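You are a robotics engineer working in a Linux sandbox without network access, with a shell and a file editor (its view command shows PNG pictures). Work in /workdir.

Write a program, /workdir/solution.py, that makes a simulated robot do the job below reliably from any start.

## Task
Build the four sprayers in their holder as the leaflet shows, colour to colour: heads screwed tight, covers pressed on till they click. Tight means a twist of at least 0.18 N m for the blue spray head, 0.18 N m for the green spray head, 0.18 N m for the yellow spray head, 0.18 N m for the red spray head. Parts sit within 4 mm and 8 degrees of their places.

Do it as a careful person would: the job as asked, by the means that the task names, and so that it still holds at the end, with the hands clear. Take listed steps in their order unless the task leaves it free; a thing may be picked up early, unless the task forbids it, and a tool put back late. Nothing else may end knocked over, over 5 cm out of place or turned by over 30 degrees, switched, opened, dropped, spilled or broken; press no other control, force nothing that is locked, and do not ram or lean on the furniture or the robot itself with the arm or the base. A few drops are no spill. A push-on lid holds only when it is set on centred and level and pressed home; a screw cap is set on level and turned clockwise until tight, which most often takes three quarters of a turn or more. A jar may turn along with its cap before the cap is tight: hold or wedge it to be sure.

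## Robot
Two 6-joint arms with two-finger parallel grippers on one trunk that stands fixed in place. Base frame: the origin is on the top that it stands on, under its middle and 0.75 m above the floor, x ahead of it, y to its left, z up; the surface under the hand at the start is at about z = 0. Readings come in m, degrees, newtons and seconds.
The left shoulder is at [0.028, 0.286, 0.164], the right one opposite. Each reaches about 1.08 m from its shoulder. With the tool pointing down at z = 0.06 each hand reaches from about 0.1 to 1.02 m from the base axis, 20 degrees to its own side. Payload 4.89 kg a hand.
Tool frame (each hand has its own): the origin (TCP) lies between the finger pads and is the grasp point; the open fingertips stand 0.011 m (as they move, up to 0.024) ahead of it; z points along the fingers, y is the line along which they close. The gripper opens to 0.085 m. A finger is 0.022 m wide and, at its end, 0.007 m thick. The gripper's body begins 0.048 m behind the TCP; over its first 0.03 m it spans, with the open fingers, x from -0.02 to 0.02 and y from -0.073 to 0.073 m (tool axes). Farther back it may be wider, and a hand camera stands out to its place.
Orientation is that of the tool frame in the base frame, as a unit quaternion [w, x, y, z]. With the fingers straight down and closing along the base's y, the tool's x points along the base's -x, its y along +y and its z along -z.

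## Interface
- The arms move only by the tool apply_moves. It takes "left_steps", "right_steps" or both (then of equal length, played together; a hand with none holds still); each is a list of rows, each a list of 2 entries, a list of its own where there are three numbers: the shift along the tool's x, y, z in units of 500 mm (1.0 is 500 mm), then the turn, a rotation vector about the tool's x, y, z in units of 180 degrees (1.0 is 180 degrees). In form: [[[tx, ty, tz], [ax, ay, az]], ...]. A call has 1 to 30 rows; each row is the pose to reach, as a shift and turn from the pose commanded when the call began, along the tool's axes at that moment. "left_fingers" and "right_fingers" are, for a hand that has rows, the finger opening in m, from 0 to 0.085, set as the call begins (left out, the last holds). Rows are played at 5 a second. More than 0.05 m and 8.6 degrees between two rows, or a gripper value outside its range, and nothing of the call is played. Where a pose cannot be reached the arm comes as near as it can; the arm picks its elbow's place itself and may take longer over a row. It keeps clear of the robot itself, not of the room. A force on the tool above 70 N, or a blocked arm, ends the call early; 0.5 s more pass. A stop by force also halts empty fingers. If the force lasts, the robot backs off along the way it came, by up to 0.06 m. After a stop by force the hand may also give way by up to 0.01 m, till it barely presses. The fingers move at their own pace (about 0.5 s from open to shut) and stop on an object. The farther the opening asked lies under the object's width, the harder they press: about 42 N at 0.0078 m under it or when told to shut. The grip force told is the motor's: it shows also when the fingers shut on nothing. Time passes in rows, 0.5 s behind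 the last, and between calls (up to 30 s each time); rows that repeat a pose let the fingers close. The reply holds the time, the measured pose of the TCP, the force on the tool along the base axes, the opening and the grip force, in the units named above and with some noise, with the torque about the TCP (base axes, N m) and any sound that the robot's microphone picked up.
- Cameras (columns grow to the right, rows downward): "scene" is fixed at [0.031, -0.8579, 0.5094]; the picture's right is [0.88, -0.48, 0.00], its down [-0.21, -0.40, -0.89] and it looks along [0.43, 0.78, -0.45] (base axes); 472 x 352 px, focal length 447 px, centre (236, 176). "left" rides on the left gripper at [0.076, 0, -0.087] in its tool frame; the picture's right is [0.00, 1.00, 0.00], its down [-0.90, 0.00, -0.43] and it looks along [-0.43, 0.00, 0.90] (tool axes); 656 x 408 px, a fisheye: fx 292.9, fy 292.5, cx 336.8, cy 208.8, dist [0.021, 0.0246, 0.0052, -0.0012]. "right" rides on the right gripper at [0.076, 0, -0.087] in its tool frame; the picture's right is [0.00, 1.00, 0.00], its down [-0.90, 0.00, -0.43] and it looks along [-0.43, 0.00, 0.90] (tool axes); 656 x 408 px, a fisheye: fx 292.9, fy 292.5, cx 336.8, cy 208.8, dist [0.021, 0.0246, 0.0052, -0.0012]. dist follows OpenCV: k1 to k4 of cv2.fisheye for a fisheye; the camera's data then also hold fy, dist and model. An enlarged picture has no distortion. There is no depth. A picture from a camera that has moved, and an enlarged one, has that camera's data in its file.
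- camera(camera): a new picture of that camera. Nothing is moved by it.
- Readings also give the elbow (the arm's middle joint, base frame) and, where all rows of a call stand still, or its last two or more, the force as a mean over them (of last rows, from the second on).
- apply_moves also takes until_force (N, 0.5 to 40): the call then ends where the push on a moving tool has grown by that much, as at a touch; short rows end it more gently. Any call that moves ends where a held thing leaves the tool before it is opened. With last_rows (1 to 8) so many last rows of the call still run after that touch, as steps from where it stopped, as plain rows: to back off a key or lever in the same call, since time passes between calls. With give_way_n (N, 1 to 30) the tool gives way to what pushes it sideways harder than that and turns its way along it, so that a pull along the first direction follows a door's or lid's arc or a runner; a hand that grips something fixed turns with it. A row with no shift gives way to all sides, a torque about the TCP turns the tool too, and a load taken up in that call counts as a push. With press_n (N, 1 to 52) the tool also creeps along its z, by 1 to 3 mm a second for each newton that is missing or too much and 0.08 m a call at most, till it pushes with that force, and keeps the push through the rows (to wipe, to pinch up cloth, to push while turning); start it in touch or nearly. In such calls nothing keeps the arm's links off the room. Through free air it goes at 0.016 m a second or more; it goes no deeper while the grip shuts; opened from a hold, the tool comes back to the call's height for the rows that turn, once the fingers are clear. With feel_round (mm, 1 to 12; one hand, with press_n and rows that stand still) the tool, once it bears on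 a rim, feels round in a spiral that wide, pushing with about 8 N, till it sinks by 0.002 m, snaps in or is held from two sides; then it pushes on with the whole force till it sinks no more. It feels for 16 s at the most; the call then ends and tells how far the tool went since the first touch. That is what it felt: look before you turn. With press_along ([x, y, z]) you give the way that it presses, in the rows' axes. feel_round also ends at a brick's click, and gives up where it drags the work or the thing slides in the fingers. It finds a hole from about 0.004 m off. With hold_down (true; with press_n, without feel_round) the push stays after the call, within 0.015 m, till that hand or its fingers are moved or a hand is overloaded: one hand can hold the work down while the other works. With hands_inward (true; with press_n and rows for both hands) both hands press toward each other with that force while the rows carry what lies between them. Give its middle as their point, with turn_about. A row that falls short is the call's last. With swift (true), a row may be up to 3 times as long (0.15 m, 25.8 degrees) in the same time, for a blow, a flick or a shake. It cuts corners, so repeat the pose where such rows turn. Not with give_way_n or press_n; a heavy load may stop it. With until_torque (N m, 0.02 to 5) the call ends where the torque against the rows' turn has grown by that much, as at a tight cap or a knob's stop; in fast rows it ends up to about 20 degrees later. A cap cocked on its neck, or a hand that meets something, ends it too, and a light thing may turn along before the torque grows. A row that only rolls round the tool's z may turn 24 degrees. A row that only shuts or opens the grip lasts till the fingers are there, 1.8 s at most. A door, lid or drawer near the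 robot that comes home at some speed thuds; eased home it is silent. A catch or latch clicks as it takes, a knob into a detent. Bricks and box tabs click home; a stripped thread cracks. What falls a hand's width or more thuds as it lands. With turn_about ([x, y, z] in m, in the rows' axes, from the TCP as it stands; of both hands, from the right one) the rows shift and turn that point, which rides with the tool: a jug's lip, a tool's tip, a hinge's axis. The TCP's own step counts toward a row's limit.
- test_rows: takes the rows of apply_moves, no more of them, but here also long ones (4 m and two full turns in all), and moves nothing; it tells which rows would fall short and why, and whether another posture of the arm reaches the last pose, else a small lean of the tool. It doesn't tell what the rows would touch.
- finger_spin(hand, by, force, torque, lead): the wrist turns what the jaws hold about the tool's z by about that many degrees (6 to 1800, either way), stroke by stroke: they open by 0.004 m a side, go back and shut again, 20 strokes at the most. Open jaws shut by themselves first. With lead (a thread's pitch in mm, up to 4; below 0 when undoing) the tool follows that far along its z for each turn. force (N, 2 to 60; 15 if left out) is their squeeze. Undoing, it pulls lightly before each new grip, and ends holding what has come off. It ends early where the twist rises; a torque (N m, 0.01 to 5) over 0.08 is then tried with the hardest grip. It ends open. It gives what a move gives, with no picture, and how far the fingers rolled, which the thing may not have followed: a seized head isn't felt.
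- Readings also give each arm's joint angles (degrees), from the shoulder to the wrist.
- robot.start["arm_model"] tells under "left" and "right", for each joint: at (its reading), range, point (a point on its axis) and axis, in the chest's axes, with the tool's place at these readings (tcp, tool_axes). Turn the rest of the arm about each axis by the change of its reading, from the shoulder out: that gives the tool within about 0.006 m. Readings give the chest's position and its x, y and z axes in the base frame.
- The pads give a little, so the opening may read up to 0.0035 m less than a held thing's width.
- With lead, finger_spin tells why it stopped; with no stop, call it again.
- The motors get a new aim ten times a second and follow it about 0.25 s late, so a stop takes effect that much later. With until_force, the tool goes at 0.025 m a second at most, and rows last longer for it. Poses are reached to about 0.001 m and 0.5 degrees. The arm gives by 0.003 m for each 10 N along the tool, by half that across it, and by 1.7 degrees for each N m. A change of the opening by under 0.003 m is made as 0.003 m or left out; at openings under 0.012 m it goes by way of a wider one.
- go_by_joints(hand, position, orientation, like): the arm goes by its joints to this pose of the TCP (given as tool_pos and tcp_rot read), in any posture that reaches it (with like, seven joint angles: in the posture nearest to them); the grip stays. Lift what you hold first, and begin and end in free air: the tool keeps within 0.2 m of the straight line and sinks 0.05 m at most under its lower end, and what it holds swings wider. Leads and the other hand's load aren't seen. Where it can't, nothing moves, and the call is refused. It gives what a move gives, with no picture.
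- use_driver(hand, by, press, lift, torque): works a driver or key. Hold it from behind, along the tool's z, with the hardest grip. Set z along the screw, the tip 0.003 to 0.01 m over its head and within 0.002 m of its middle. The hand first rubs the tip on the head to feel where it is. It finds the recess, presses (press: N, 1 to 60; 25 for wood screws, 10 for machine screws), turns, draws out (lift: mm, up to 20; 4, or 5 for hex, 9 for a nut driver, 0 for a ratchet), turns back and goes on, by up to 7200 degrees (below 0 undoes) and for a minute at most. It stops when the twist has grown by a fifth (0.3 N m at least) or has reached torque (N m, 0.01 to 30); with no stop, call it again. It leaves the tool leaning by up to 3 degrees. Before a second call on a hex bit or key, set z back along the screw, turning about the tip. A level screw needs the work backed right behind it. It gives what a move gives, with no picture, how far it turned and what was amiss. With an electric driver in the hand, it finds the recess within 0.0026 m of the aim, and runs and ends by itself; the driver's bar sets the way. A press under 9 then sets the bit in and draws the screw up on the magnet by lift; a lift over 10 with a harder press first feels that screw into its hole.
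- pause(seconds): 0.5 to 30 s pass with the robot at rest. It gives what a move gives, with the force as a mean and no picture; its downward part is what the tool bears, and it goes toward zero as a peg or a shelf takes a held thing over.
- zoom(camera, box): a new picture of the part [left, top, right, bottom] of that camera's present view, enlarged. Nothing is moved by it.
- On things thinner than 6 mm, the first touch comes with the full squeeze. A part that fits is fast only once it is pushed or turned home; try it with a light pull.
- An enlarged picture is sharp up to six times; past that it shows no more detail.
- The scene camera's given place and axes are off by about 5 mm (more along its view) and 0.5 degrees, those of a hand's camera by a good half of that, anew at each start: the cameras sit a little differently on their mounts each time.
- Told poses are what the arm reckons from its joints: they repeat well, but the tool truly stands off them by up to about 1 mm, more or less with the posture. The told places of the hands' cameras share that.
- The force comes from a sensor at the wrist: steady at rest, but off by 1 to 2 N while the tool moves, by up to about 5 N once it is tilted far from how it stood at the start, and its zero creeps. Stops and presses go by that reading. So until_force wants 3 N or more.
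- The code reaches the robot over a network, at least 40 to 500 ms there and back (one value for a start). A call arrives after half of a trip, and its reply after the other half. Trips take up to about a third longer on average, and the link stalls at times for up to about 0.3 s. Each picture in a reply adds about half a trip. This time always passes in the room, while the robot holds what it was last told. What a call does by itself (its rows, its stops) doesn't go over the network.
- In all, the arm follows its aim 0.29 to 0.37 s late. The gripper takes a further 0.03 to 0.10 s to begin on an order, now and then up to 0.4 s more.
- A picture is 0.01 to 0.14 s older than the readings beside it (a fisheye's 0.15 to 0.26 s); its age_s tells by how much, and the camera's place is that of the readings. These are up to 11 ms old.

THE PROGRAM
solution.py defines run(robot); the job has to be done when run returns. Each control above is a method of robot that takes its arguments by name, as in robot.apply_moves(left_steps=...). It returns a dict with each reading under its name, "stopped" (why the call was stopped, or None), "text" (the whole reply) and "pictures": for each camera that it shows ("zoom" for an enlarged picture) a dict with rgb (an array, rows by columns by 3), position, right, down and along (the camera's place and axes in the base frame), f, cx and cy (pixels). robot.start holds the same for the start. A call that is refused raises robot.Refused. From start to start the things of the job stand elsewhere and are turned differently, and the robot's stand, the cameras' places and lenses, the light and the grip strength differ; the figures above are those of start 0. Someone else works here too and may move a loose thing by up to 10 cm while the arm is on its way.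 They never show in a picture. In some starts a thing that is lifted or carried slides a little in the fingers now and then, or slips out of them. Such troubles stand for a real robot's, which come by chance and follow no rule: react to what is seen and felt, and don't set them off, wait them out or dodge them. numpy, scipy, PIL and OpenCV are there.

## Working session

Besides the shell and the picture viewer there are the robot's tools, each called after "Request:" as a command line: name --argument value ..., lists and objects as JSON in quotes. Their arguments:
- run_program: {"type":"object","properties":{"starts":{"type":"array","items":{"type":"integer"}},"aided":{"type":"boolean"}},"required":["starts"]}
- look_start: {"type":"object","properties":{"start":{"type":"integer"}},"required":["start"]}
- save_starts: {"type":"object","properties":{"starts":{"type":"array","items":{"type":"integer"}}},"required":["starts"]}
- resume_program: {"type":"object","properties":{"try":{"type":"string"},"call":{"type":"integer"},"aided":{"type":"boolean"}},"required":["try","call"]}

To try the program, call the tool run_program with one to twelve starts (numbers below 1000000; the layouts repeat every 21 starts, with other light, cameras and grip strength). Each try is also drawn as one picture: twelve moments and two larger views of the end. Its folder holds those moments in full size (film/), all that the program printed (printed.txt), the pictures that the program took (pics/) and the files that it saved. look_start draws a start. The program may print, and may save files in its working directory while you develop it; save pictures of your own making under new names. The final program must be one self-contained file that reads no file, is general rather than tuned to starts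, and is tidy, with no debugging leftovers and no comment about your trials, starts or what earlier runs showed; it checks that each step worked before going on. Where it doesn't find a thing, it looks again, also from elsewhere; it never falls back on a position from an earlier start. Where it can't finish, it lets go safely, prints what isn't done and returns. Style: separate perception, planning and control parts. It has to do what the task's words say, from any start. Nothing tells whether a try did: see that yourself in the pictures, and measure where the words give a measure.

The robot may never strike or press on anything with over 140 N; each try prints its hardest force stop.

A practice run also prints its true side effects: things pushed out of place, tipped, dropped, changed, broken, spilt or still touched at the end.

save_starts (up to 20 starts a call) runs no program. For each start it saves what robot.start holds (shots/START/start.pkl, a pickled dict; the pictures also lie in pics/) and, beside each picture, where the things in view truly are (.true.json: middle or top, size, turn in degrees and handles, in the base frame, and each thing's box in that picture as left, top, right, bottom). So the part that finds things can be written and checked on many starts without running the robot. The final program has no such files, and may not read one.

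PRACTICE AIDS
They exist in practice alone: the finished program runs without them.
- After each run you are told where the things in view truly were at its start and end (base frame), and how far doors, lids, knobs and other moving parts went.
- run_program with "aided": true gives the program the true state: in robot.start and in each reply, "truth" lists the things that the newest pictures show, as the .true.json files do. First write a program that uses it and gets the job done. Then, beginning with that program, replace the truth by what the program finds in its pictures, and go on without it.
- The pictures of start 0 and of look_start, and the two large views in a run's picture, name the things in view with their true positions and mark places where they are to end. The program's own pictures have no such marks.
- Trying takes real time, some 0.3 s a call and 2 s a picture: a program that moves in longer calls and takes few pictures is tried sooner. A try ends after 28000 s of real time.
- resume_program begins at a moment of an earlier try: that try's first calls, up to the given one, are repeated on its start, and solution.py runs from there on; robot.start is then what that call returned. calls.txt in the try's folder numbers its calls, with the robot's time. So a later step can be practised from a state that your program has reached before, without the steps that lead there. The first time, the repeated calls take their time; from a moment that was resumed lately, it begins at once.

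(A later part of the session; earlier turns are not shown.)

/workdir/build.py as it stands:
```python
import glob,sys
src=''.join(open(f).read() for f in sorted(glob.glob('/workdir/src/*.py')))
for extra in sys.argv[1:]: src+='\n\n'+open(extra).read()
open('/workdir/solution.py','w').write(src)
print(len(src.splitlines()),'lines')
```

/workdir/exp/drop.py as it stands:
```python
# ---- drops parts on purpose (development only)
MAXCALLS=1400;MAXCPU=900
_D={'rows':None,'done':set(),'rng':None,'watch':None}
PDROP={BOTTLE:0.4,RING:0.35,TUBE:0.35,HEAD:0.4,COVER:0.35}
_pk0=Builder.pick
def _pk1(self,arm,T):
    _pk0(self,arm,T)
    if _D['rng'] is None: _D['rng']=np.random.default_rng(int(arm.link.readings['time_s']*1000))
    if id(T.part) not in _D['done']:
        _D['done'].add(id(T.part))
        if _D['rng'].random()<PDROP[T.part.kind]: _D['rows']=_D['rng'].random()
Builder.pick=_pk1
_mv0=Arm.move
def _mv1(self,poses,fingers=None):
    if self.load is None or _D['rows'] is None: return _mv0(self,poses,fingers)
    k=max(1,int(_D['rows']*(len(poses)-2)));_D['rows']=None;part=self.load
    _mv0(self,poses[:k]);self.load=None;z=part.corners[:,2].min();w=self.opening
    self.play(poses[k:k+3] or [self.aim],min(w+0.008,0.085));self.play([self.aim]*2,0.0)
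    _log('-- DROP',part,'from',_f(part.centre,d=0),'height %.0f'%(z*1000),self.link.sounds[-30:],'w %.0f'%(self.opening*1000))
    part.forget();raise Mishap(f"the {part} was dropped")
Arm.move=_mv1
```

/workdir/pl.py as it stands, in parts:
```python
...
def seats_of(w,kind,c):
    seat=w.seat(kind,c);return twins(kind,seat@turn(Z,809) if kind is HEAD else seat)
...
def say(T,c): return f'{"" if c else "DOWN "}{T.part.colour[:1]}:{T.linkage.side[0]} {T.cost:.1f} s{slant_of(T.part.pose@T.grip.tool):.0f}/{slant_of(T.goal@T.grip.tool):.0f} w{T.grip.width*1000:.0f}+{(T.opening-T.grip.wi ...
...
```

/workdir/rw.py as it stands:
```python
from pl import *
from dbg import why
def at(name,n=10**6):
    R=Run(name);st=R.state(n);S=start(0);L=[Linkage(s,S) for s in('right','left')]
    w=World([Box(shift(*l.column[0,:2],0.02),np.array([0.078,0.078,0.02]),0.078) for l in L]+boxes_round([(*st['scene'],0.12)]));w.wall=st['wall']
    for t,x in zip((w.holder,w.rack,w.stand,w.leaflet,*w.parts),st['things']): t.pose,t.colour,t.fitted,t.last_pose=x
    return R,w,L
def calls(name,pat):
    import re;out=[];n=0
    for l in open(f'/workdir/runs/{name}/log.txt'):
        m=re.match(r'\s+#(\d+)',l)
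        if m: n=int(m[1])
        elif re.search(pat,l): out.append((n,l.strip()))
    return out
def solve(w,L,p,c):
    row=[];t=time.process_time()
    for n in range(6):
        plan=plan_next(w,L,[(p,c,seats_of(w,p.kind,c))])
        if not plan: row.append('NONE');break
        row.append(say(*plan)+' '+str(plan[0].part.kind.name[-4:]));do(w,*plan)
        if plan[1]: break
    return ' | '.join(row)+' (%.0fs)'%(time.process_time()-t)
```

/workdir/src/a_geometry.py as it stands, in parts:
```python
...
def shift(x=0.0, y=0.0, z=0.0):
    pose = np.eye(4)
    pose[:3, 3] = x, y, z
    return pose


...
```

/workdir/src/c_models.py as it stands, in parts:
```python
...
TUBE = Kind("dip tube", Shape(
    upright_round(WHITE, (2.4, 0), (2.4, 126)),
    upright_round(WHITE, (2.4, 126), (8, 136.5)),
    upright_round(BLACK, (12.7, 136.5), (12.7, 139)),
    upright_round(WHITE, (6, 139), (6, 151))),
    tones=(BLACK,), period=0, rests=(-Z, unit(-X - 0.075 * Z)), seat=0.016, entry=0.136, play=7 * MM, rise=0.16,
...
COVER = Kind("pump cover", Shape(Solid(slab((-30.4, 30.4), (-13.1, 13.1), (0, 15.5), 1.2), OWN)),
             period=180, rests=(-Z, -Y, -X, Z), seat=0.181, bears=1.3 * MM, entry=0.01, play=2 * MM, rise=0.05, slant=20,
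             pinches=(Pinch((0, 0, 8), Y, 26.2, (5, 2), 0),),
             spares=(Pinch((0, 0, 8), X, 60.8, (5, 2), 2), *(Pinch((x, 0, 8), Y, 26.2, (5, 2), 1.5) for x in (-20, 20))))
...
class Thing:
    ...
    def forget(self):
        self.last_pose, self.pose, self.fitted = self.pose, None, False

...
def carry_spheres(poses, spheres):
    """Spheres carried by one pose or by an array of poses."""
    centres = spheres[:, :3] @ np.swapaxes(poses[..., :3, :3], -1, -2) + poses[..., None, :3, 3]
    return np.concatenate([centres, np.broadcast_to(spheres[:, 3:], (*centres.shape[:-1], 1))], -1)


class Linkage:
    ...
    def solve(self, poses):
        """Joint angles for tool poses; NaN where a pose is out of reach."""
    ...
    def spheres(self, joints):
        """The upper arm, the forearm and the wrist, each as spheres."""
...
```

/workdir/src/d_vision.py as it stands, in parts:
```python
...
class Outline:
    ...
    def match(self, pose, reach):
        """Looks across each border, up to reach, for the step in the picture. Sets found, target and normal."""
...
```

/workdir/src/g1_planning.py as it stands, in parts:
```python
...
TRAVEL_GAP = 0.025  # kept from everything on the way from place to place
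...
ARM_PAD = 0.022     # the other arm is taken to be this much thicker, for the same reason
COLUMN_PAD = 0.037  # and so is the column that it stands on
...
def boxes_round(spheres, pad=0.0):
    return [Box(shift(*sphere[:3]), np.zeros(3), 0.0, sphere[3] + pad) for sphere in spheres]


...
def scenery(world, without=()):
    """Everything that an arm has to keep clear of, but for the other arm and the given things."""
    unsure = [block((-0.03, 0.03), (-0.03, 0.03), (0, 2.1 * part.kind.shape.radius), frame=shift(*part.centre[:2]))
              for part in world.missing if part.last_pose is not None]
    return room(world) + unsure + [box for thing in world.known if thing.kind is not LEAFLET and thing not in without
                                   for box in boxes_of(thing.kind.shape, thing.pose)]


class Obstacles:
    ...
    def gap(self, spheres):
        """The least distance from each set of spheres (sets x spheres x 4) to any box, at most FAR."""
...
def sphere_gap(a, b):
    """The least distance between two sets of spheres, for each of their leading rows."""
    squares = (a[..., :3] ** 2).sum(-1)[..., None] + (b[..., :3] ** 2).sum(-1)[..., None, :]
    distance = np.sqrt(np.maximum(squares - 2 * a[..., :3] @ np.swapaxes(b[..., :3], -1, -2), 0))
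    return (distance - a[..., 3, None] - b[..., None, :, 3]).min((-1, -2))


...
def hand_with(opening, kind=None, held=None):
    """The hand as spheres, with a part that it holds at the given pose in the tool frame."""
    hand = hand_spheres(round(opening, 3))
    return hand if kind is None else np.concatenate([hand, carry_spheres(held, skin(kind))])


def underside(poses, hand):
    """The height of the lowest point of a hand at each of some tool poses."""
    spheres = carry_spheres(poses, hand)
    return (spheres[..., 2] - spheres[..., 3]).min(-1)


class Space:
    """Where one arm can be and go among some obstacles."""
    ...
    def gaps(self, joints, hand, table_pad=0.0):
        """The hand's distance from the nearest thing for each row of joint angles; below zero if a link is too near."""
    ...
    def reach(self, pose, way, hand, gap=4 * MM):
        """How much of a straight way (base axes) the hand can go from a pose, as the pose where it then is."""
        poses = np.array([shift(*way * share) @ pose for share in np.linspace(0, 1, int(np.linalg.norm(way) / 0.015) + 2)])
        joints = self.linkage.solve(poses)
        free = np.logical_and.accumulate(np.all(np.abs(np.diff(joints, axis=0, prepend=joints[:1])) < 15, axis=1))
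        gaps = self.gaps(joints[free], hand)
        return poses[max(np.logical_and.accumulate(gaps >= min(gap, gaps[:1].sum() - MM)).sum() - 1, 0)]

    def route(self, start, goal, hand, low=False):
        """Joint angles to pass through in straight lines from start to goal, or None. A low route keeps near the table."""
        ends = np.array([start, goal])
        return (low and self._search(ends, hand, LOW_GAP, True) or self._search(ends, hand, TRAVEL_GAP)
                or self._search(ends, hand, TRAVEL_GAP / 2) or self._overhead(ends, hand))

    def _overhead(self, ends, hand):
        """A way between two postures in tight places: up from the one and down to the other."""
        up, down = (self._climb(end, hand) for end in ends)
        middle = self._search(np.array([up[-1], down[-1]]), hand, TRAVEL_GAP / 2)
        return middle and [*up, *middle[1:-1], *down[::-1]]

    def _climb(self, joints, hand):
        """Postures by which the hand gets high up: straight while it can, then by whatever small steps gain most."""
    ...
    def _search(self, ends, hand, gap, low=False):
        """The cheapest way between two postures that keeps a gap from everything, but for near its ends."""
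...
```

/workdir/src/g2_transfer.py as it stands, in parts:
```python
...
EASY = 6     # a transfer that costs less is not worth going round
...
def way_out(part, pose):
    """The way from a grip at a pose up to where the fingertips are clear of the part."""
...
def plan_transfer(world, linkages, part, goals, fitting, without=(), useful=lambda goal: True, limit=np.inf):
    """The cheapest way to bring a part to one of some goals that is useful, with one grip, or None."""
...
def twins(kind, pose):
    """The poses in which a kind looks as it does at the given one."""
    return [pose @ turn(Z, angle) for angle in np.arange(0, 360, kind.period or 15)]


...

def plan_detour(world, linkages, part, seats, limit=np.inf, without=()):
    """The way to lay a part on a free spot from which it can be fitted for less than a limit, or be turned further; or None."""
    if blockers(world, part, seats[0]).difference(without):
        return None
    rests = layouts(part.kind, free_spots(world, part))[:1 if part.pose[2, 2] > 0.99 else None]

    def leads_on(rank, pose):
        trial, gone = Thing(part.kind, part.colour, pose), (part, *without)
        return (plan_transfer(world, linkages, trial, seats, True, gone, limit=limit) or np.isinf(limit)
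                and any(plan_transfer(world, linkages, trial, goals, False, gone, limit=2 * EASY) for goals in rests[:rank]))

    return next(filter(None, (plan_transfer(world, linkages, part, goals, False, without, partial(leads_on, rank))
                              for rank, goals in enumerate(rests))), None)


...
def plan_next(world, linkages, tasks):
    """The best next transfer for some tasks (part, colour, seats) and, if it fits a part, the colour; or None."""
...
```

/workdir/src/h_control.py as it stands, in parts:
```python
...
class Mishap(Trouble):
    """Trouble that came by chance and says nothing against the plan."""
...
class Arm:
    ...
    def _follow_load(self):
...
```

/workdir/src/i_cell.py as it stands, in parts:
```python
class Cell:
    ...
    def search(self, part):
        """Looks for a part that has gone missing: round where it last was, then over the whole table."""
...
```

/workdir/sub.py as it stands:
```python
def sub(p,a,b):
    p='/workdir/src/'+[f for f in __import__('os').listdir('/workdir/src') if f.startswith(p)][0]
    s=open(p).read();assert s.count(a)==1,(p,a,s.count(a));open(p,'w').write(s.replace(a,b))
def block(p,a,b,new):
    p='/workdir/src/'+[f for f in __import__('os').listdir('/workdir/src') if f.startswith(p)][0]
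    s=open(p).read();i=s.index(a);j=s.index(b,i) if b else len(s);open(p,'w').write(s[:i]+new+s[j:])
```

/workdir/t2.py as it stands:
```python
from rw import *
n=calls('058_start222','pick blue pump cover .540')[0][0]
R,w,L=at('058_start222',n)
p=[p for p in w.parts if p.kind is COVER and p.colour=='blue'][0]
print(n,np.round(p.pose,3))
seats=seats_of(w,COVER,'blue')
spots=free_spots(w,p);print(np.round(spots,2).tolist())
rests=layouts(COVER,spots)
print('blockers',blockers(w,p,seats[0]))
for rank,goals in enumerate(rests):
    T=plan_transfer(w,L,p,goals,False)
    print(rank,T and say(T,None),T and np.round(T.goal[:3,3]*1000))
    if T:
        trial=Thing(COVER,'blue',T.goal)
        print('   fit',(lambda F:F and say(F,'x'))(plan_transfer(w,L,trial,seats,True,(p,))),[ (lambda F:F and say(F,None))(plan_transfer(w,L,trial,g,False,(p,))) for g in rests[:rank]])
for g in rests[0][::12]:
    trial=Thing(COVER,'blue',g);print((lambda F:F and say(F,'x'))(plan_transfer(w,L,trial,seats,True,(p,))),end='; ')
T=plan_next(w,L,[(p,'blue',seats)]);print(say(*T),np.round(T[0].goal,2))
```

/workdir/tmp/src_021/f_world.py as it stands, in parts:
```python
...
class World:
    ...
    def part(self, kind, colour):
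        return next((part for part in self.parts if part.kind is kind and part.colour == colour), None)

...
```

```bash
cd /workdir && cat > t3.py <<'EOF'
from sub import *
sub('g2','''    return next(filter(None, (plan_transfer(world, linkages, part, goals, False, without, partial(leads_on, rank))
                              for rank, goals in enumerate(rests))), None)
''','''    options, rank = [(goals, {"useful": partial(leads_on, rank)}) for rank, goals in enumerate(rests)], rank_of(part)
    options[rank:rank] = [(goals, {"limit": 2 * EASY}) for goals in rests[:rank] if np.isinf(limit)]
    return next(filter(None, (plan_transfer(world, linkages, part, goals, False, without, **terms) for goals, terms in options)), None)
''')
sub('g2','''def plan_detour(''','''def rank_of(part):
    """Which of the ways in which it can be laid down a part lies nearest to."""
    downs = -np.array(twins(part.kind, part.pose))[:, 2, :3]
    return (downs @ np.transpose(part.kind.rests[part.kind is TUBE:])).max(0).argmax()


def plan_detour(''')
s=open('exp/drop.py').read()
s=s.replace('''    part.forget();raise Mishap(f"the {part} was dropped")''','''    self.load=part;self._follow_load()''')
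open('exp/drop.py','w').write(s)
EOF
python t3.py; python build.py exp/debug.py; cat > t3.py <<'EOF'
exec(open('t2.py').read().split("print('blockers'")[0])
print(rank_of(p),solve(w,L,p,'blue'))
R,w,L=at('058_start222',calls('058_start222','pick blue pump cover .450')[0][0])
p=[p for p in w.parts if p.kind is COVER and p.colour=='blue'][0]
print(rank_of(p),solve(w,L,p,'blue'))
EOF
time OMP_NUM_THREADS=1 python t3.py | tail -2; cat sim.py | head -60; grep -nE "^-- (DROP|searched|drag|pick)|GIVE UP|TROUBLE" runs/058_start225/log.txt | cut -c1-150 | grep -B3 -A2 "no free way"
```

```text
2719 lines
3 DOWN b:l 5.2 s30/60 w26+20 over | DOWN b:r 2.6 s20/20 w26+20 over | DOWN b:r 6.6 s30/60 w26+20 over | b:r 0.6 s0/0 w26+20 over (10s)
3 DOWN b:l 1.6 s10/10 w26+20 over | DOWN b:l 5.2 s30/60 w26+20 over | DOWN b:r 2.6 s20/20 w26+20 over | DOWN b:r 6.6 s30/60 w26+20 over | b:r 0.6 s0/0 w26+20 over (15s)
"""offline kinematic run of the Builder (no physics, no pictures)"""
from rw import *
import copy,io,contextlib,collections
S0=start(0)
class FR:
    class Refused(Exception): pass
    def __init__(s): s.start={k:v for k,v in S0.items()}
LOG=[];ST={}
def put(arm,pose):
    q=arm.linkage.solve(pose)
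    if not np.isfinite(q[0]): LOG.append(f'UNREACHABLE {arm.side} {pose[:3,3]}');return False
    R=arm.link.readings;s=arm.side
    R[s+'_tool_pos']=pose[:3,3].copy();R[s+'_tcp_rot']=np.roll(Rotation.from_matrix(pose[:3,:3]).as_quat(),1);R[s+'_joint angles']=np.insert(q,2,0);return True
def play(self,poses,fingers=None,**o):
    poses=list(poses);R=self.link.readings;s=self.side;stopped=None;ST['rows']+=len(poses);ST['calls']+=1
    if o and self.load is not None:
        for k,p in enumerate(poses):
            if carry(p@inverse(self.grip.tool),self.load.kind.shape.corners)[:,2].min()<0.0005: poses=poses[:k+1];stopped='touch';break
    put(self,poses[-1]);self.aim=self.pose
    if fingers is not None: R[s+'_gripper_width']=fingers or ST['w'];R[s+'_grasp_force']=0 if fingers else 40
    self._follow_load();return stopped
Arm.play=play
Cell.look=lambda s,*a,**k:None
Cell.survey=lambda s:None
Builder.check_on=lambda s,*a:None
Builder.look_at_load=lambda s,a:True
World.refit=lambda s,*a,**k:True
def lower(s,arm,seat,rings): arm.play([shift(z=arm.grip.short)@seat@arm.grip.tool]);return True
Builder.lower=lower
def screw(s,arm,start,opening):
    p=arm.aim@turn(Z,89)
    if not np.isfinite(arm.linkage.solve(p)[0]): p=arm.aim@turn(Z,89-180)
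    l=arm.load;arm.load=None;arm.play([p]);arm.load=l;return start@turn(Z,-809)
Builder.screw=screw
def scatter(w,p,rng):
    kind=p.kind;a=p.centre[:2];ob=Obstacles(scenery(w,(p,)));rests=list(kind.rests[kind is TUBE:])
    for _ in range(400):
        s=a+rng.normal(0,0.055,2);k=rng.integers(len(rests))
        lv=level_under(np.r_[s,0],w.known);pose=shift(*s)@resting(kind.shape,rests[k],rng.uniform(0,360),lv)
        S=carry_spheres(shift(z=0.001)@pose,skin(kind))*[1,1,1,0]
        if ob.gap(S[None])[0]>0.0003 and not (lv>0.03 and rng.random()<0.8): break
    return pose
_pick=Builder.pick
def pick(s,arm,T):
    ST['w']=T.grip.width;LOG.append(f'pick {T.part} {(T.part.centre*1000).round()} {say(T,1)} to {(T.goal[:3,3]*1000).round()}');_pick(s,arm,T)
    rng=ST['rng']
    if id(T.part) not in ST['done'] and rng.random()<ST['p']*(0.3 if T.part.kind is BOTTLE else 1): ST['drop']=rng.random()
    ST['done'].add(id(T.part))
Builder.pick=pick
_mv=Arm.move
def move(s,poses,fingers=None):
    if s.load is None or ST['drop'] is None: return _mv(s,poses,fingers)
    k=max(1,int(ST['drop']*len(poses)));ST['drop']=None;p=s.load;_mv(s,poses[:k]);s.load=None;s.link.readings[s.side+'_gripper_width']=0.0
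    ST['true'][id(p)]=scatter(ST['world'],p,ST['rng']);p.forget();ST['drops']+=1;raise Mishap('dropped')
Arm.move=move
def search(s,p):
    pt=p.centre*[1,1,0]+0.04*Z;eyes=[];n=0
    for _ in range(7):
        l,pose=plan_vantage(s.world,s.linkages,pt,eyes)
        if l is None or n==2: break
880:-- pick yellow pump cover [49 -104 8] left cost 5.4 slant 20 w 61 open 81 release 81 to [500.0 300.0 -0.0]
906:-- pick yellow pump cover [500 300 8] left cost 0.5 slant 0 w 26 open 46 release 46 to [245.1 -78.7 181.2]
933:-- pick blue pump cover [-19 224 8] left cost 4.8 slant 30 w 26 open 46 release 46 to [400.0 460.0 -0.0]
934:!! TROUBLE the left arm finds no free way
936:-- pick blue pump cover [-19 224 8] left cost 4.8 slant 30 w 26 open 46 release 46 to [400.0 460.0 -0.0]
937:!! TROUBLE the left arm finds no free way
939:-- pick blue pump cover [-19 224 8] left cost 7.1 slant 40 w 26 open 46 release 46 to [400.0 460.0 -0.0]
940:!! TROUBLE the left arm finds no free way
942:-- pick blue pump cover [-19 224 8] left cost 7.2 slant 40 w 26 open 46 release 46 to [400.0 460.0 -0.0]
943:!! TROUBLE the left arm finds no free way
945:-- pick blue pump cover [-19 224 8] left cost 9.4 slant 50 w 61 open 81 release 81 to [300.0 440.0 -0.0]
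968:-- pick blue pump cover [300 440 8] right cost 2.1 slant 10 w 26 open 46 release 46 to [245.0 142.0 181.2]
real	0m26.058s
user	0m25.371s
sys	0m0.515s
```

```bash
cd /workdir && sed -n 926,968p runs/058_start225/log.txt | cut -c1-150 | grep -v "^==" ; sed -n 60,100p sim.py
```

```text
  #651 t1409 l 25 force=26 [244.6 -79.7 210.4] yaw -93.8 F [-1.1 0.7 3.0] Tz -0.03 w 26.7 34 q -38 row 16 (left hand): touch snap 
-- lowered yellow pump cover True calls 3 at [0.0 0.0 -3.1] seat [0.0 0.0 0.0]
  #652 t1410 l 1 fingers=0.0462 [244.5 -79.1 209.6] yaw -93.8 F [-0.8 1.4 -1.0] Tz -0.03 w 45.9 0 q -38   
  #653 t1412 l 2  [244.3 -78.9 253.5] yaw -93.8 F [-0.3 0.3 -1.1] Tz -0.03 w 45.9 0 q -38   
  #654 zoom left
     fit yellow pump cover 102/132 moved [0.4 0.7 0.0] [-0.0 -0.0 -0.1] 
-- pick blue pump cover [-19 224 8] left cost 4.8 slant 30 w 26 open 46 release 46 to [400.0 460.0 -0.0]
!! TROUBLE the left arm finds no free way
-- pick blue pump cover [-19 224 8] left cost 4.8 slant 30 w 26 open 46 release 46 to [400.0 460.0 -0.0]
!! TROUBLE the left arm finds no free way
-- pick blue pump cover [-19 224 8] left cost 7.1 slant 40 w 26 open 46 release 46 to [400.0 460.0 -0.0]
!! TROUBLE the left arm finds no free way
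-- pick blue pump cover [-19 224 8] left cost 7.2 slant 40 w 26 open 46 release 46 to [400.0 460.0 -0.0]
!! TROUBLE the left arm finds no free way
-- pick blue pump cover [-19 224 8] left cost 9.4 slant 50 w 61 open 81 release 81 to [300.0 440.0 -0.0]
  #655 t1439 l 18 fingers=0.0808 [82.0 167.5 117.4] yaw -29.1 F [-1.9 1.0 -1.5] Tz 0.01 w 81.3 0 q 8   
  #656 zoom left
     fit blue pump cover 132/132 moved [-0.6 0.1 -0.0] [-0.0 -0.0 0.1] ERR [-0.8 0.7 -0.3] yaw 0.1 tilt 0.0/0
  #657 t1441 l 4  [-15.1 221.5 48.8] yaw -28.8 F [-2.1 1.2 -1.7] Tz 0.02 w 81.3 0 q 12   
  #658 zoom left
     fit blue pump cover 91/91 moved [0.1 0.0 0.0] [-0.0 0.0 0.0] ERR [-0.7 0.8 -0.2] yaw 0.1 tilt 0.0/0
  #659 t1442 l 1  [-14.8 221.2 49.1] yaw -28.8 F [-2.0 1.5 -2.1] Tz 0.06 w 81.3 0 q 12   
  #660 t1444 l 6 force=5 [-14.5 221.1 23.5] yaw -28.8 F [-1.5 1.1 -1.5] Tz 0.05 w 81.3 0 q 12   
  #661 t1446 l 1 fingers=0 [-14.2 220.7 23.8] yaw -28.8 F [-2.3 1.5 3.4] Tz 0.03 w 62.1 34 q 12   
  #662 t1447 l 2  [-15.4 221.4 66.1] yaw -28.8 F [-1.6 0.8 -2.4] Tz 0.00 w 62.1 34 q 12   
  #663 t1456 l 30  [325.4 454.0 83.8] yaw -29.5 F [-1.7 1.9 -1.2] Tz 0.09 w 62.1 34 q -28   
  #664 t1457 l 2  [305.3 436.4 89.4] yaw -30.3 F [-1.9 1.2 -1.7] Tz 0.03 w 62.1 34 q -27   
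  #665 zoom left
     fit blue pump cover 101/104 moved [0.6 0.2 1.0] [-0.0 0.5 -0.0] ERR [-1.1 0.9 -0.5] yaw -0.3 tilt 0.7/0
     fit blue pump cover 102/106 moved [-0.2 0.0 2.1] [0.1 -0.4 -0.0] ERR [-1.5 0.9 -1.8] yaw -0.2 tilt 0.3/0
     inhand blue pump cover [0.6 0.2 1.0] [-0.0 0.5 -0.0] close 0.92
  #666 t1459 l 4  [306.4 435.8 49.6] yaw -30.2 F [-2.3 0.5 -2.1] Tz -0.07 w 62.1 34 q -27   
  #667 t1461 l 5 force=3 [305.6 435.9 30.5] yaw -30.2 F [-2.3 0.5 -1.4] Tz -0.06 w 62.1 33 q -27   
  #668 t1463 l 7 force=3 [305.9 435.8 24.2] yaw -30.2 F [-1.8 1.7 -0.8] Tz 0.07 w 62.1 34 q -27 row 6 (left hand): touch  
  #669 t1464 l 1 fingers=0.0808 [305.9 435.8 24.1] yaw -30.3 F [-1.7 1.4 -0.8] Tz 0.06 w 81.3 0 q -27   
  #670 t1466 l 5  [305.8 436.1 190.2] yaw -30.4 F [-2.2 1.3 -1.4] Tz 0.01 w 81.3 0 q -27   
-- pick blue pump cover [300 440 8] right cost 2.1 slant 10 w 26 open 46 release 46 to [245.0 142.0 181.2]
        if l is None or n==2: break
        eyes.append((pose@Arm.CAMERA)[:3,3])
        if s.visit(s.arm_of(l),pose): n+=1
        else: LOG.append('VISIT failed')
    p.pose=ST['true'].pop(id(p),p.last_pose);LOG.append(f'found {p} {(p.centre*1000).round()} tilt {angle_between(p.pose[:3,2],Z):.0f}')
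Cell.search=search
_adv=Builder.advance
def adv(s,kind):
    snap=pickle.dumps(([(t.pose,t.colour,t.fitted,t.last_pose) for t in (s.world.holder,s.world.rack,s.world.stand,s.world.leaflet,*s.world.parts)],s.world.wall,{k:v for k,v in s.cell.link.readings.items() if k.startswith(('left','right'))},kind.name))
    try: return _adv(s,kind)
    except Mishap: raise
    except Trouble as t:
        f=f'tmp/snap_{ST["name"]}_{len(LOG)}.pkl';open(f,'wb').write(snap);LOG.append(f'TROUBLE {t} {f}');raise
Builder.advance=adv
def gu(s,colours,reason):
    p=[p for p in s.world.loose if reason.endswith(p.kind.name) and p.colour in(*colours,'')]
    LOG.append(f'GIVE UP {reason} '+' '.join(f'{(x.centre*1000).round()} rel {(carry(inverse(s.world.holder.pose),x.centre)*1000).round()} tilt {angle_between(x.pose[:3,2],Z):.0f}' for x in p))
    open(f'tmp/snap_{ST["name"]}_{len(LOG)}.pkl','wb').write(pickle.dumps(([(t.pose,t.colour,t.fitted,t.last_pose) for t in (s.world.holder,s.world.rack,s.world.stand,s.world.leaflet,*s.world.parts)],s.world.wall,{k:v for k,v in s.cell.link.readings.items() if k.startswith(('left','right'))},p[0].kind.name)))
    LOG[-1]+=f' tmp/snap_{ST["name"]}_{len(LOG)}.pkl'
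    for x,c in zip(p,colours): c=x.colour or c;x.pose,x.fitted,x.colour=s.world.seat(x.kind,c),True,c
Builder.give_up=gu
def make(i,seed=0,p=0):
    w,_=load(i);cell=Cell(FR());w.fixtures=cell.world.fixtures;cell.world=w;cell.unseen=[]
    ST.update(rows=0,calls=0,w=0,rng=np.random.default_rng(seed),done=set(),drop=None,true={},p=p,world=w,drops=0,name=f'{i}_{seed}');LOG.clear()
    for a in cell.arms: put(a,pointing_down(0.4,-0.25*a.linkage.mirror[1],0.42));a.aim=a.pose
    return Builder(cell)
def restore(f):
    things,wall,R,kind=pickle.load(open(f,'rb'));b=make(0);w=b.world;w.wall=wall;b.cell.link.readings.update(R)
    for t,x in zip((w.holder,w.rack,w.stand,w.leaflet,*w.parts),things): t.pose,t.colour,t.fitted,t.last_pose=x
    for a in b.cell.arms: a.aim=a.pose
    return b,KINDS[kind]
def trial(a):
    b=make(*a);t=time.process_time()
    with contextlib.redirect_stdout(io.StringIO()):
        try: b.build()
        except Exception as e: LOG.append('STOPPED '+(str(e) if isinstance(e,Trouble) else __import__('traceback').format_exc()[-600:]))
    left=sum(not p.fitted for p in b.world.parts)
    out=[f'== {a} drops {ST["drops"]} picks {sum(l.startswith("pick") for l in LOG)} rows {ST["rows"]} left {left} cpu {time.process_time()-t:.0f}']
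    for k,l in enumerate(LOG):
        if l.startswith(('TROUBLE','GIVE','STOPPED','UNREACH')): out.append('   '+(LOG[k-1]+' -> ' if l[0] in'TU' else '')+l)
    return '\n'.join(out)
```

```bash
cd /workdir && cat > t3.py <<'EOF'
from rw import *
R,w,L=at('058_start225',654)
p=[p for p in w.parts if p.kind is COVER and p.colour=='blue'][0]
w.shunned=[]
T,c=plan_next(w,L,[(p,'blue',seats_of(w,COVER,'blue'))]);print(say(T,c))
l=T.linkage
q0=l.solve(R.meta[654][7]);print(np.round(q0))
other=R.meta[654][5].astype(float)
osp=other[:len(other)//2] if l is L[1] else other[len(other)//2:]
boxes=boxes_round(L[0].column,COLUMN_PAD)+boxes_round(osp[5:],ARM_PAD)
sp=Space(l,scenery(w)+boxes);spw=Space(l,scenery(w,(p,))+boxes)
pose=p.pose@T.grip.tool;above=shift(*way_out(p,pose))@pose;hand=hand_with(T.opening)
afar=spw.reach(above,pose[:3,3]-0.16*pose[:3,2]-above[:3,3],hand,0.012)
def parts(q):
    up,fo,wr=l.spheres(q[None]);h=carry_spheres(l.pose(q[None]),hand)
    return {k:round(v*1000) for k,v in dict(wz=wr[...,2].min()-0.06,up=sp.obstacles.gap(up)[0],fo=sp.obstacles.gap(fo)[0],wr=sp.obstacles.gap(wr)[0],own=min(sphere_gap(wr,up)[0],sphere_gap(h,np.concatenate([up,fo],1))[0]),col=sphere_gap(np.concatenate([wr,h],1),l.column)[0],hand=sp.obstacles.gap(h)[0]).items()}
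for P in pose,above,afar:
    q=l.solve(P);print(np.round(P[:3,3]*1000),np.round(q),parts(q),sp.gaps(q[None],hand))
    t=time.time();r=sp.route(q0,q,hand);print(r and len(r),time.time()-t)
for x in sp._climb(q,hand): print(np.round(x),round(underside(l.pose(x),hand)*1000),np.round(l.pose(x)[:3,3]*1000),parts(x))
EOF
OMP_NUM_THREADS=1 python t3.py
```

```text
DOWN b:l 4.8 s30/30 w26+20
[ 56.   5.  99. 103.  91. -38.]
[-25. 214.  27.] [ 92.  -2. 144. 114. 103. -24.] {'wz': 107, 'up': 40, 'fo': 40, 'wr': 23, 'own': 71, 'col': 113, 'hand': 10} [0.004]
None 2.9548981189727783
[-25. 214.  53.] [ 92.  -7. 142. 108. 103. -24.] {'wz': 133, 'up': 40, 'fo': 40, 'wr': 21, 'own': 71, 'col': 114, 'hand': 19} [0.0187]
None 1.9742217063903809
[-28. 207.  64.] [ 92.  -7. 140. 106. 103. -24.] {'wz': 144, 'up': 40, 'fo': 40, 'wr': 15, 'own': 72, 'col': 123, 'hand': 28} [0.0284]
None 1.947342872619629
[ 92.  -7. 140. 106. 103. -24.] 41 [-28. 207.  64.] {'wz': 144, 'up': 40, 'fo': 40, 'wr': 15, 'own': 72, 'col': 123, 'hand': 28}
[ 92. -12. 136.  97. 103. -24.] 82 [-28. 207. 105.] {'wz': 186, 'up': 22, 'fo': 13, 'wr': 13, 'own': 72, 'col': 132, 'hand': 40}
[ 96. -11. 133.  95. 107. -21.] 94 [-27. 193. 119.] {'wz': 197, 'up': 24, 'fo': 15, 'wr': 15, 'own': 65, 'col': 150, 'hand': 40}
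[100. -10. 130.  88. 109. -13.] 113 [-35. 202. 139.] {'wz': 210, 'up': 22, 'fo': 12, 'wr': 25, 'own': 69, 'col': 151, 'hand': 40}
[105.  -6. 123.  81. 110.  -5.] 135 [-56. 193. 163.] {'wz': 225, 'up': 40, 'fo': 29, 'wr': 40, 'own': 75, 'col': 168, 'hand': 40}
[106.  -5. 119.  77. 111. -10.] 161 [-59. 175. 188.] {'wz': 249, 'up': 40, 'fo': 32, 'wr': 33, 'own': 67, 'col': 182, 'hand': 40}
[104.  -7. 115.  75. 107. -14.] 187 [-70. 167. 213.] {'wz': 282, 'up': 33, 'fo': 22, 'wr': 20, 'own': 71, 'col': 198, 'hand': 40}
[105.  -7. 112.  68. 102. -13.] 213 [-89. 188. 236.] {'wz': 303, 'up': 28, 'fo': 17, 'wr': 19, 'own': 80, 'col': 197, 'hand': 40}
[106.  -7. 109.  60. 104. -13.] 237 [-80. 199. 260.] {'wz': 316, 'up': 32, 'fo': 21, 'wr': 24, 'own': 71, 'col': 189, 'hand': 40}
[106.  -7. 106.  60. 107. -19.] 258 [-74. 179. 281.] {'wz': 341, 'up': 32, 'fo': 21, 'wr': 14, 'own': 62, 'col': 206, 'hand': 39}
```

```bash
cd /workdir && cat > t4.py <<'EOF'
exec(open('t3.py').read().split("for P in")[0])
q=l.solve(above);ends=np.array([q0,q])
t=time.time();r=sp._search(ends,hand,TRAVEL_GAP/2,True);print(r and np.round(r),time.time()-t)
for d in np.arange(0,0.3,0.03):
    qq=q-[d*200,0,0,0,0,0];print(np.round(qq),np.round(l.pose(qq)[:3,3]*1000),parts(qq))
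EOF
OMP_NUM_THREADS=1 python t4.py
```

```text
DOWN b:l 4.8 s30/30 w26+20
[ 56.   5.  99. 103.  91. -38.]
[[ 56.   5.  99. 103.  91. -38.]
 [ 56.  -3.  99. 103.  91. -38.]
 [ 69.  -5. 140. 115. 112. -45.]
 [ 63. -11. 148. 119. 114. -52.]
 [ 77. -10. 146. 113. 110. -38.]
 [ 92.  -7. 142. 108. 103. -24.]] 0.3254399299621582
[ 92.  -7. 142. 108. 103. -24.] [-25. 214.  53.] {'wz': 133, 'up': 40, 'fo': 40, 'wr': 21, 'own': 71, 'col': 114, 'hand': 19}
[ 86.  -7. 142. 108. 103. -24.] [ -3. 206.  53.] {'wz': 133, 'up': 40, 'fo': 40, 'wr': 5, 'own': 71, 'col': 114, 'hand': 14}
[ 80.  -7. 142. 108. 103. -24.] [ 20. 201.  53.] {'wz': 133, 'up': 40, 'fo': 40, 'wr': -5, 'own': 71, 'col': 114, 'hand': 15}
[ 74.  -7. 142. 108. 103. -24.] [ 43. 198.  53.] {'wz': 133, 'up': 40, 'fo': 40, 'wr': 3, 'own': 71, 'col': 114, 'hand': 29}
[ 68.  -7. 142. 108. 103. -24.] [ 67. 197.  53.] {'wz': 133, 'up': 40, 'fo': 40, 'wr': 29, 'own': 71, 'col': 114, 'hand': 40}
[ 62.  -7. 142. 108. 103. -24.] [ 90. 199.  53.] {'wz': 133, 'up': 40, 'fo': 40, 'wr': 40, 'own': 71, 'col': 114, 'hand': 40}
[ 56.  -7. 142. 108. 103. -24.] [113. 204.  53.] {'wz': 133, 'up': 40, 'fo': 40, 'wr': 40, 'own': 71, 'col': 114, 'hand': 38}
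[ 50.  -7. 142. 108. 103. -24.] [135. 210.  53.] {'wz': 133, 'up': 40, 'fo': 40, 'wr': 35, 'own': 71, 'col': 114, 'hand': 21}
[ 44.  -7. 142. 108. 103. -24.] [157. 219.  53.] {'wz': 133, 'up': 40, 'fo': 40, 'wr': 6, 'own': 71, 'col': 114, 'hand': 8}
[ 38.  -7. 142. 108. 103. -24.] [177. 231.  53.] {'wz': 133, 'up': 40, 'fo': 40, 'wr': -21, 'own': 71, 'col': 114, 'hand': -16}
```

```bash
cd /workdir && cat > t4.py <<'EOF'
from sub import *
sub('g1','''                or self._search(ends, hand, TRAVEL_GAP / 2) or self._overhead(ends, hand))
''','''                or self._search(ends, hand, TRAVEL_GAP / 2) or self._overhead(ends, hand) or self._underneath(ends, hand))

    def _underneath(self, ends, hand):
        """A way that comes to the goal, or else leaves the start, near the table."""
        return self._search(ends, hand, TRAVEL_GAP / 2, True) or (self._search(ends[::-1], hand, TRAVEL_GAP / 2, True) or [])[::-1]
''')
EOF
python t4.py; python build.py exp/debug.py; OMP_NUM_THREADS=1 python t3.py | head -8 | cut -c1-100; tail -8 sim.py; (OMP_NUM_THREADS=1 timeout 560 python sim.py 0.5 500 1 2>&1 | cut -c1-230)
```

```text
2723 lines
DOWN b:l 4.8 s30/30 w26+20
[ 56.   5.  99. 103.  91. -38.]
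[-25. 214.  27.] [ 92.  -2. 144. 114. 103. -24.] {'wz': 107, 'up': 40, 'fo': 40, 'wr': 23, 'own': 71
6 2.5288803577423096
[-25. 214.  53.] [ 92.  -7. 142. 108. 103. -24.] {'wz': 133, 'up': 40, 'fo': 40, 'wr': 21, 'own': 71
6 1.8200275897979736
[-28. 207.  64.] [ 92.  -7. 140. 106. 103. -24.] {'wz': 144, 'up': 40, 'fo': 40, 'wr': 15, 'own': 72
7 3.914785861968994
    out=[f'== {a} drops {ST["drops"]} picks {sum(l.startswith("pick") for l in LOG)} rows {ST["rows"]} left {left} cpu {time.process_time()-t:.0f}']
    for k,l in enumerate(LOG):
        if l.startswith(('TROUBLE','GIVE','STOPPED','UNREACH')): out.append('   '+(LOG[k-1]+' -> ' if l[0] in'TU' else '')+l)
    return '\n'.join(out)
if __name__=='__main__':
    p,s0,n=float(sys.argv[1]),int(sys.argv[2]),int(sys.argv[3]);LAY=sorted({*SETS,*RUNS})
    with Pool(2) as pool:
        for r in pool.imap(trial,[(LAY[s%len(LAY)],s,p) for s in range(s0,s0+n)]): print(r,flush=True)
== (0, 500, 0.5) drops 8 picks 34 rows 2836 left 0 cpu 149
```

```bash
cd /workdir && (OMP_NUM_THREADS=1 nohup python sim.py 0.3 600 20 > tmp/sim600.txt 2>&1 &) ; grep -B16 -A14 "green bottle does not sit" runs/058_start222/log.txt | cut -c1-160; echo ....; grep -B12 -A10 "blue dip tube does not sit" runs/058_start222/log.txt | cut -c1-160
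```

```text
  #85 t202 l 12 force=5 [449.7 211.4 34.4] yaw 85.9 F [-1.1 0.5 -0.3] Tz 0.14 w 64.0 0 q 49   
  #86 t204 l 1 fingers=0 [449.7 211.6 34.8] yaw 86.1 F [-0.9 0.5 0.1] Tz 0.11 w 41.1 31 q 49   
  #87 t205 l 2  [449.4 211.3 77.3] yaw 86.1 F [-1.1 0.2 -1.6] Tz 0.12 w 41.1 30 q 49   
  #88 t211 l 23  [450.3 116.0 184.6] yaw -84.1 F [-1.0 0.5 -0.7] Tz 0.08 w 41.1 31 q -76   
  #89 t213 l 8  [295.9 41.6 170.5] yaw -89.8 F [-0.1 0.2 -0.7] Tz 0.01 w 41.1 31 q -62   
  #90 zoom left
     fit green bottle 75/109 moved [0.3 -0.6 0.0] [0.0 0.1 -0.4] ERR [-1.0 0.4 -1.1] yaw 0.5 tilt 0.6/0
     fit green bottle 113/114 moved [-3.2 0.5 12.3] [-0.2 6.9 0.0] ERR [0.3 -7.0 -9.6] yaw 0.2 tilt 7.2/0
     inhand green bottle [-3.2 0.5 12.3] [-0.2 6.9 0.0] close 0.83
  #91 t215 l 3  [294.9 53.1 159.6] yaw -89.9 F [-0.7 0.1 -1.0] Tz 0.07 w 41.1 31 q -67   
  #92 t220 l 22 force=4 [295.4 53.0 119.0] yaw -90.1 F [-0.1 -0.1 -0.7] Tz 0.02 w 41.1 31 q -67 row 17 (left hand): touch  
-- lowered green bottle True calls 2 at [0.0 0.0 2.8] seat [0.0 0.0 0.0]
  #93 t221 l 1 fingers=0.064 [295.4 53.7 119.0] yaw -90.1 F [-0.1 0.2 -0.6] Tz 0.02 w 64.5 0 q -67   
  #94 t222 l 3  [295.3 54.0 207.3] yaw -90.1 F [-1.3 0.2 -0.5] Tz 0.10 w 64.5 0 q -67   
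  #95 zoom left
     fit green bottle 23/80 moved [-1.7 2.5 -0.0] [-0.0 -0.0 -12.8] ERR [-1.2 -4.5 -10.9] yaw -12.7 tilt 0.0/7
!! TROUBLE the green bottle does not sit as it should
  #96 t224 l 1  [295.0 54.0 224.2] yaw -90.1 F [-0.7 0.0 -0.8] Tz 0.06 w 64.5 0 q -67   
== advance bottle ['green', 'blue'] after call 96 cpu 35
  #97 t227 l 11  [269.7 49.9 340.0] yaw -30.1 F [-0.1 0.0 -0.5] Tz 0.00 w 64.5 0 q 12   
  #98 zoom left
  #99 t231 l 11  [551.2 285.9 380.7] yaw 0.3 F [-0.1 -0.3 0.1] Tz -0.01 w 64.5 0 q 0   
  #100 t233 r 7  [280.7 9.2 339.4] yaw 59.9 F [0.2 0.2 -0.5] Tz 0.00 w 85.3 0 q -13   
  #101 zoom right
     fit green bottle 0/185 moved [0.0 0.0 0.0] [0.0 0.0 0.0] ERR [0.4 102.6 -10.8] yaw 0.0 tilt 0.0/7
     fit green bottle 0/221 moved [0.0 0.0 0.0] [0.0 0.0 0.0] ERR [0.4 102.6 22.2] yaw 0.0 tilt 0.0/7
     fit green bottle 149/178 moved [0.6 8.0 4.2] [-5.7 0.8 -0.1] ERR [1.1 1.1 -6.6] yaw -0.1 tilt 5.8/7
     fit green bottle 151/175 moved [-2.1 5.2 -14.2] [-5.6 0.3 1.7] ERR [-1.6 -1.6 7.9] yaw 1.7 tilt 5.6/7
     fit green bottle 149/174 moved [0.0 0.3 -0.0] [-0.1 -0.1 -0.1] ERR [-1.5 -1.3 7.9] yaw 1.6 tilt 5.6/7
     fit red pump cover 209/209 moved [-0.1 -0.0 0.0] [-0.0 0.0 0.3] 
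     fit yellow neck ring 270/270 moved [-0.1 -0.0 -0.0] [0.0 -0.0 0.7] ERR [-0.1 0.1 -0.5] yaw 0.0 tilt 0.0/0
....
  #300 t669 l 22  [295.6 144.4 344.0] yaw -164.9 F [0.1 -1.2 -0.1] Tz 0.00 w 12.0 32 q -137   
  #301 zoom left
     fit dip tube 15/22 moved [0.5 0.5 -0.1] [-0.0 0.1 0.0] ERR [-19.1 -1.0 -2.4] yaw 0.0 tilt 0.2/17
     inhand dip tube [0.5 0.5 -0.1] [-0.0 0.1 0.0] close 0.52
  #302 t671 l 3  [295.3 144.3 329.4] yaw -164.9 F [-0.4 -0.7 0.2] Tz 0.01 w 12.0 32 q -137   
  #303 t678 l 30 force=4 [295.1 144.6 218.6] yaw -164.9 F [0.1 -0.6 1.1] Tz 0.02 w 12.0 32 q -137   
  #304 t680 l 15 force=4 [295.2 144.7 198.1] yaw -164.9 F [-0.2 -0.9 0.1] Tz 0.02 w 12.0 32 q -137 row 7 (left hand): touch  
-- lowered dip tube True calls 3 at [0.0 0.0 15.0] seat [0.0 0.0 0.0]
  #305 t681 l 1 fingers=0.032 [295.2 144.7 198.4] yaw -164.9 F [-0.2 -1.0 0.1] Tz 0.01 w 31.7 0 q -137   
  #306 t682 l 1  [294.3 145.4 225.7] yaw -164.9 F [0.1 -0.7 0.2] Tz 0.01 w 31.7 0 q -137   
  #307 zoom left
     fit blue dip tube 1/43 moved [-1.3 -1.6 0.0] [0.0 -0.0 -0.0] ERR [0.1 109.0 0.7] yaw 0.0 tilt 0.0/0
!! TROUBLE the blue dip tube does not sit as it should
  #308 t684 l 1  [295.5 145.1 228.9] yaw -164.9 F [0.0 -0.5 -0.2] Tz 0.02 w 31.7 0 q -137   
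== advance dip tube ['blue'] after call 308 cpu 77
  #309 t689 l 20  [269.4 159.7 340.0] yaw -30.0 F [0.2 -0.6 -0.1] Tz 0.01 w 31.7 0 q -2   
  #310 zoom left
  #311 t692 l 6  [395.3 294.5 340.2] yaw 0.1 F [-0.4 -0.7 0.2] Tz 0.03 w 31.7 0 q -1   
  #312 zoom left
     fit blue dip tube 8/81 moved [1.7 0.6 -0.7] [-0.9 0.5 0.0] ERR [2.6 110.3 -0.0] yaw 0.0 tilt 1.0/0
     fit blue dip tube 2/100 moved [2.1 5.9 -2.4] [-1.0 0.3 -0.1] ERR [3.2 115.3 134.2] yaw 0.0 tilt 1.1/0
     fit blue pump cover 181/182 moved [-0.4 0.0 -0.0] [0.0 0.0 -0.0] ERR [-0.1 -0.0 -0.2] yaw -0.3 tilt 0.0/0
     fit yellow pump cover 191/192 moved [-0.2 -0.2 -0.0] [0.0 -0.0 -0.1] 
```

```bash
cd /workdir && cat > t4.py <<'EOF'
import glob,re,collections
D=collections.defaultdict(list)
for f in sorted(glob.glob('runs/05[0-9]_*/log.txt')):
    L=open(f).read().split('\n')
    for i,l in enumerate(L):
        m=re.match(r'-- lowered (\w+ )?(bottle|neck ring|dip tube|pump cover) True',l)
        if m:
            for j in range(i+1,i+8):
                if j<len(L) and L[j].startswith('     fit'):
                    a,b=map(int,re.search(r'(\d+)/(\d+)',L[j]).groups());D[m[2]].append((a,b,f.split('/')[1],j));break
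for k,v in D.items():
    print(k,len(v),'None:',sum(b<40 for a,b,*_ in v),'False',sum(b>=40 and a<b/2 for a,b,*_ in v),'weak',sum(b>=40 and b/2<=a<0.7*b for a,b,*_ in v))
    print('   ',[x for x in v if x[1]<40][:8])
EOF
python t4.py; cat tmp/sim600.txt | cut -c1-200
```

```text
bottle 208 None: 1 False 1 weak 2
    [(0, 0, '056_start108', 506)]
neck ring 200 None: 63 False 0 weak 1
    [(35, 35, '050_start64', 163), (36, 37, '050_start65', 208), (33, 37, '050_start65', 233), (32, 32, '050_start65', 254), (36, 36, '050_start66', 244), (37, 37, '050_start70', 226), (37, 37, '050_start70', 250), (30, 31, '050_start73', 247)]
dip tube 200 None: 10 False 1 weak 1
    [(25, 33, '050_start70', 388), (38, 38, '050_start74', 300), (39, 39, '052_start82', 508), (33, 33, '052_start96', 432), (37, 38, '052_start97', 505), (37, 39, '052_start99', 423), (7, 7, '056_start103', 460), (33, 34, '056_start106', 363)]
pump cover 190 None: 0 False 0 weak 16
    []
```

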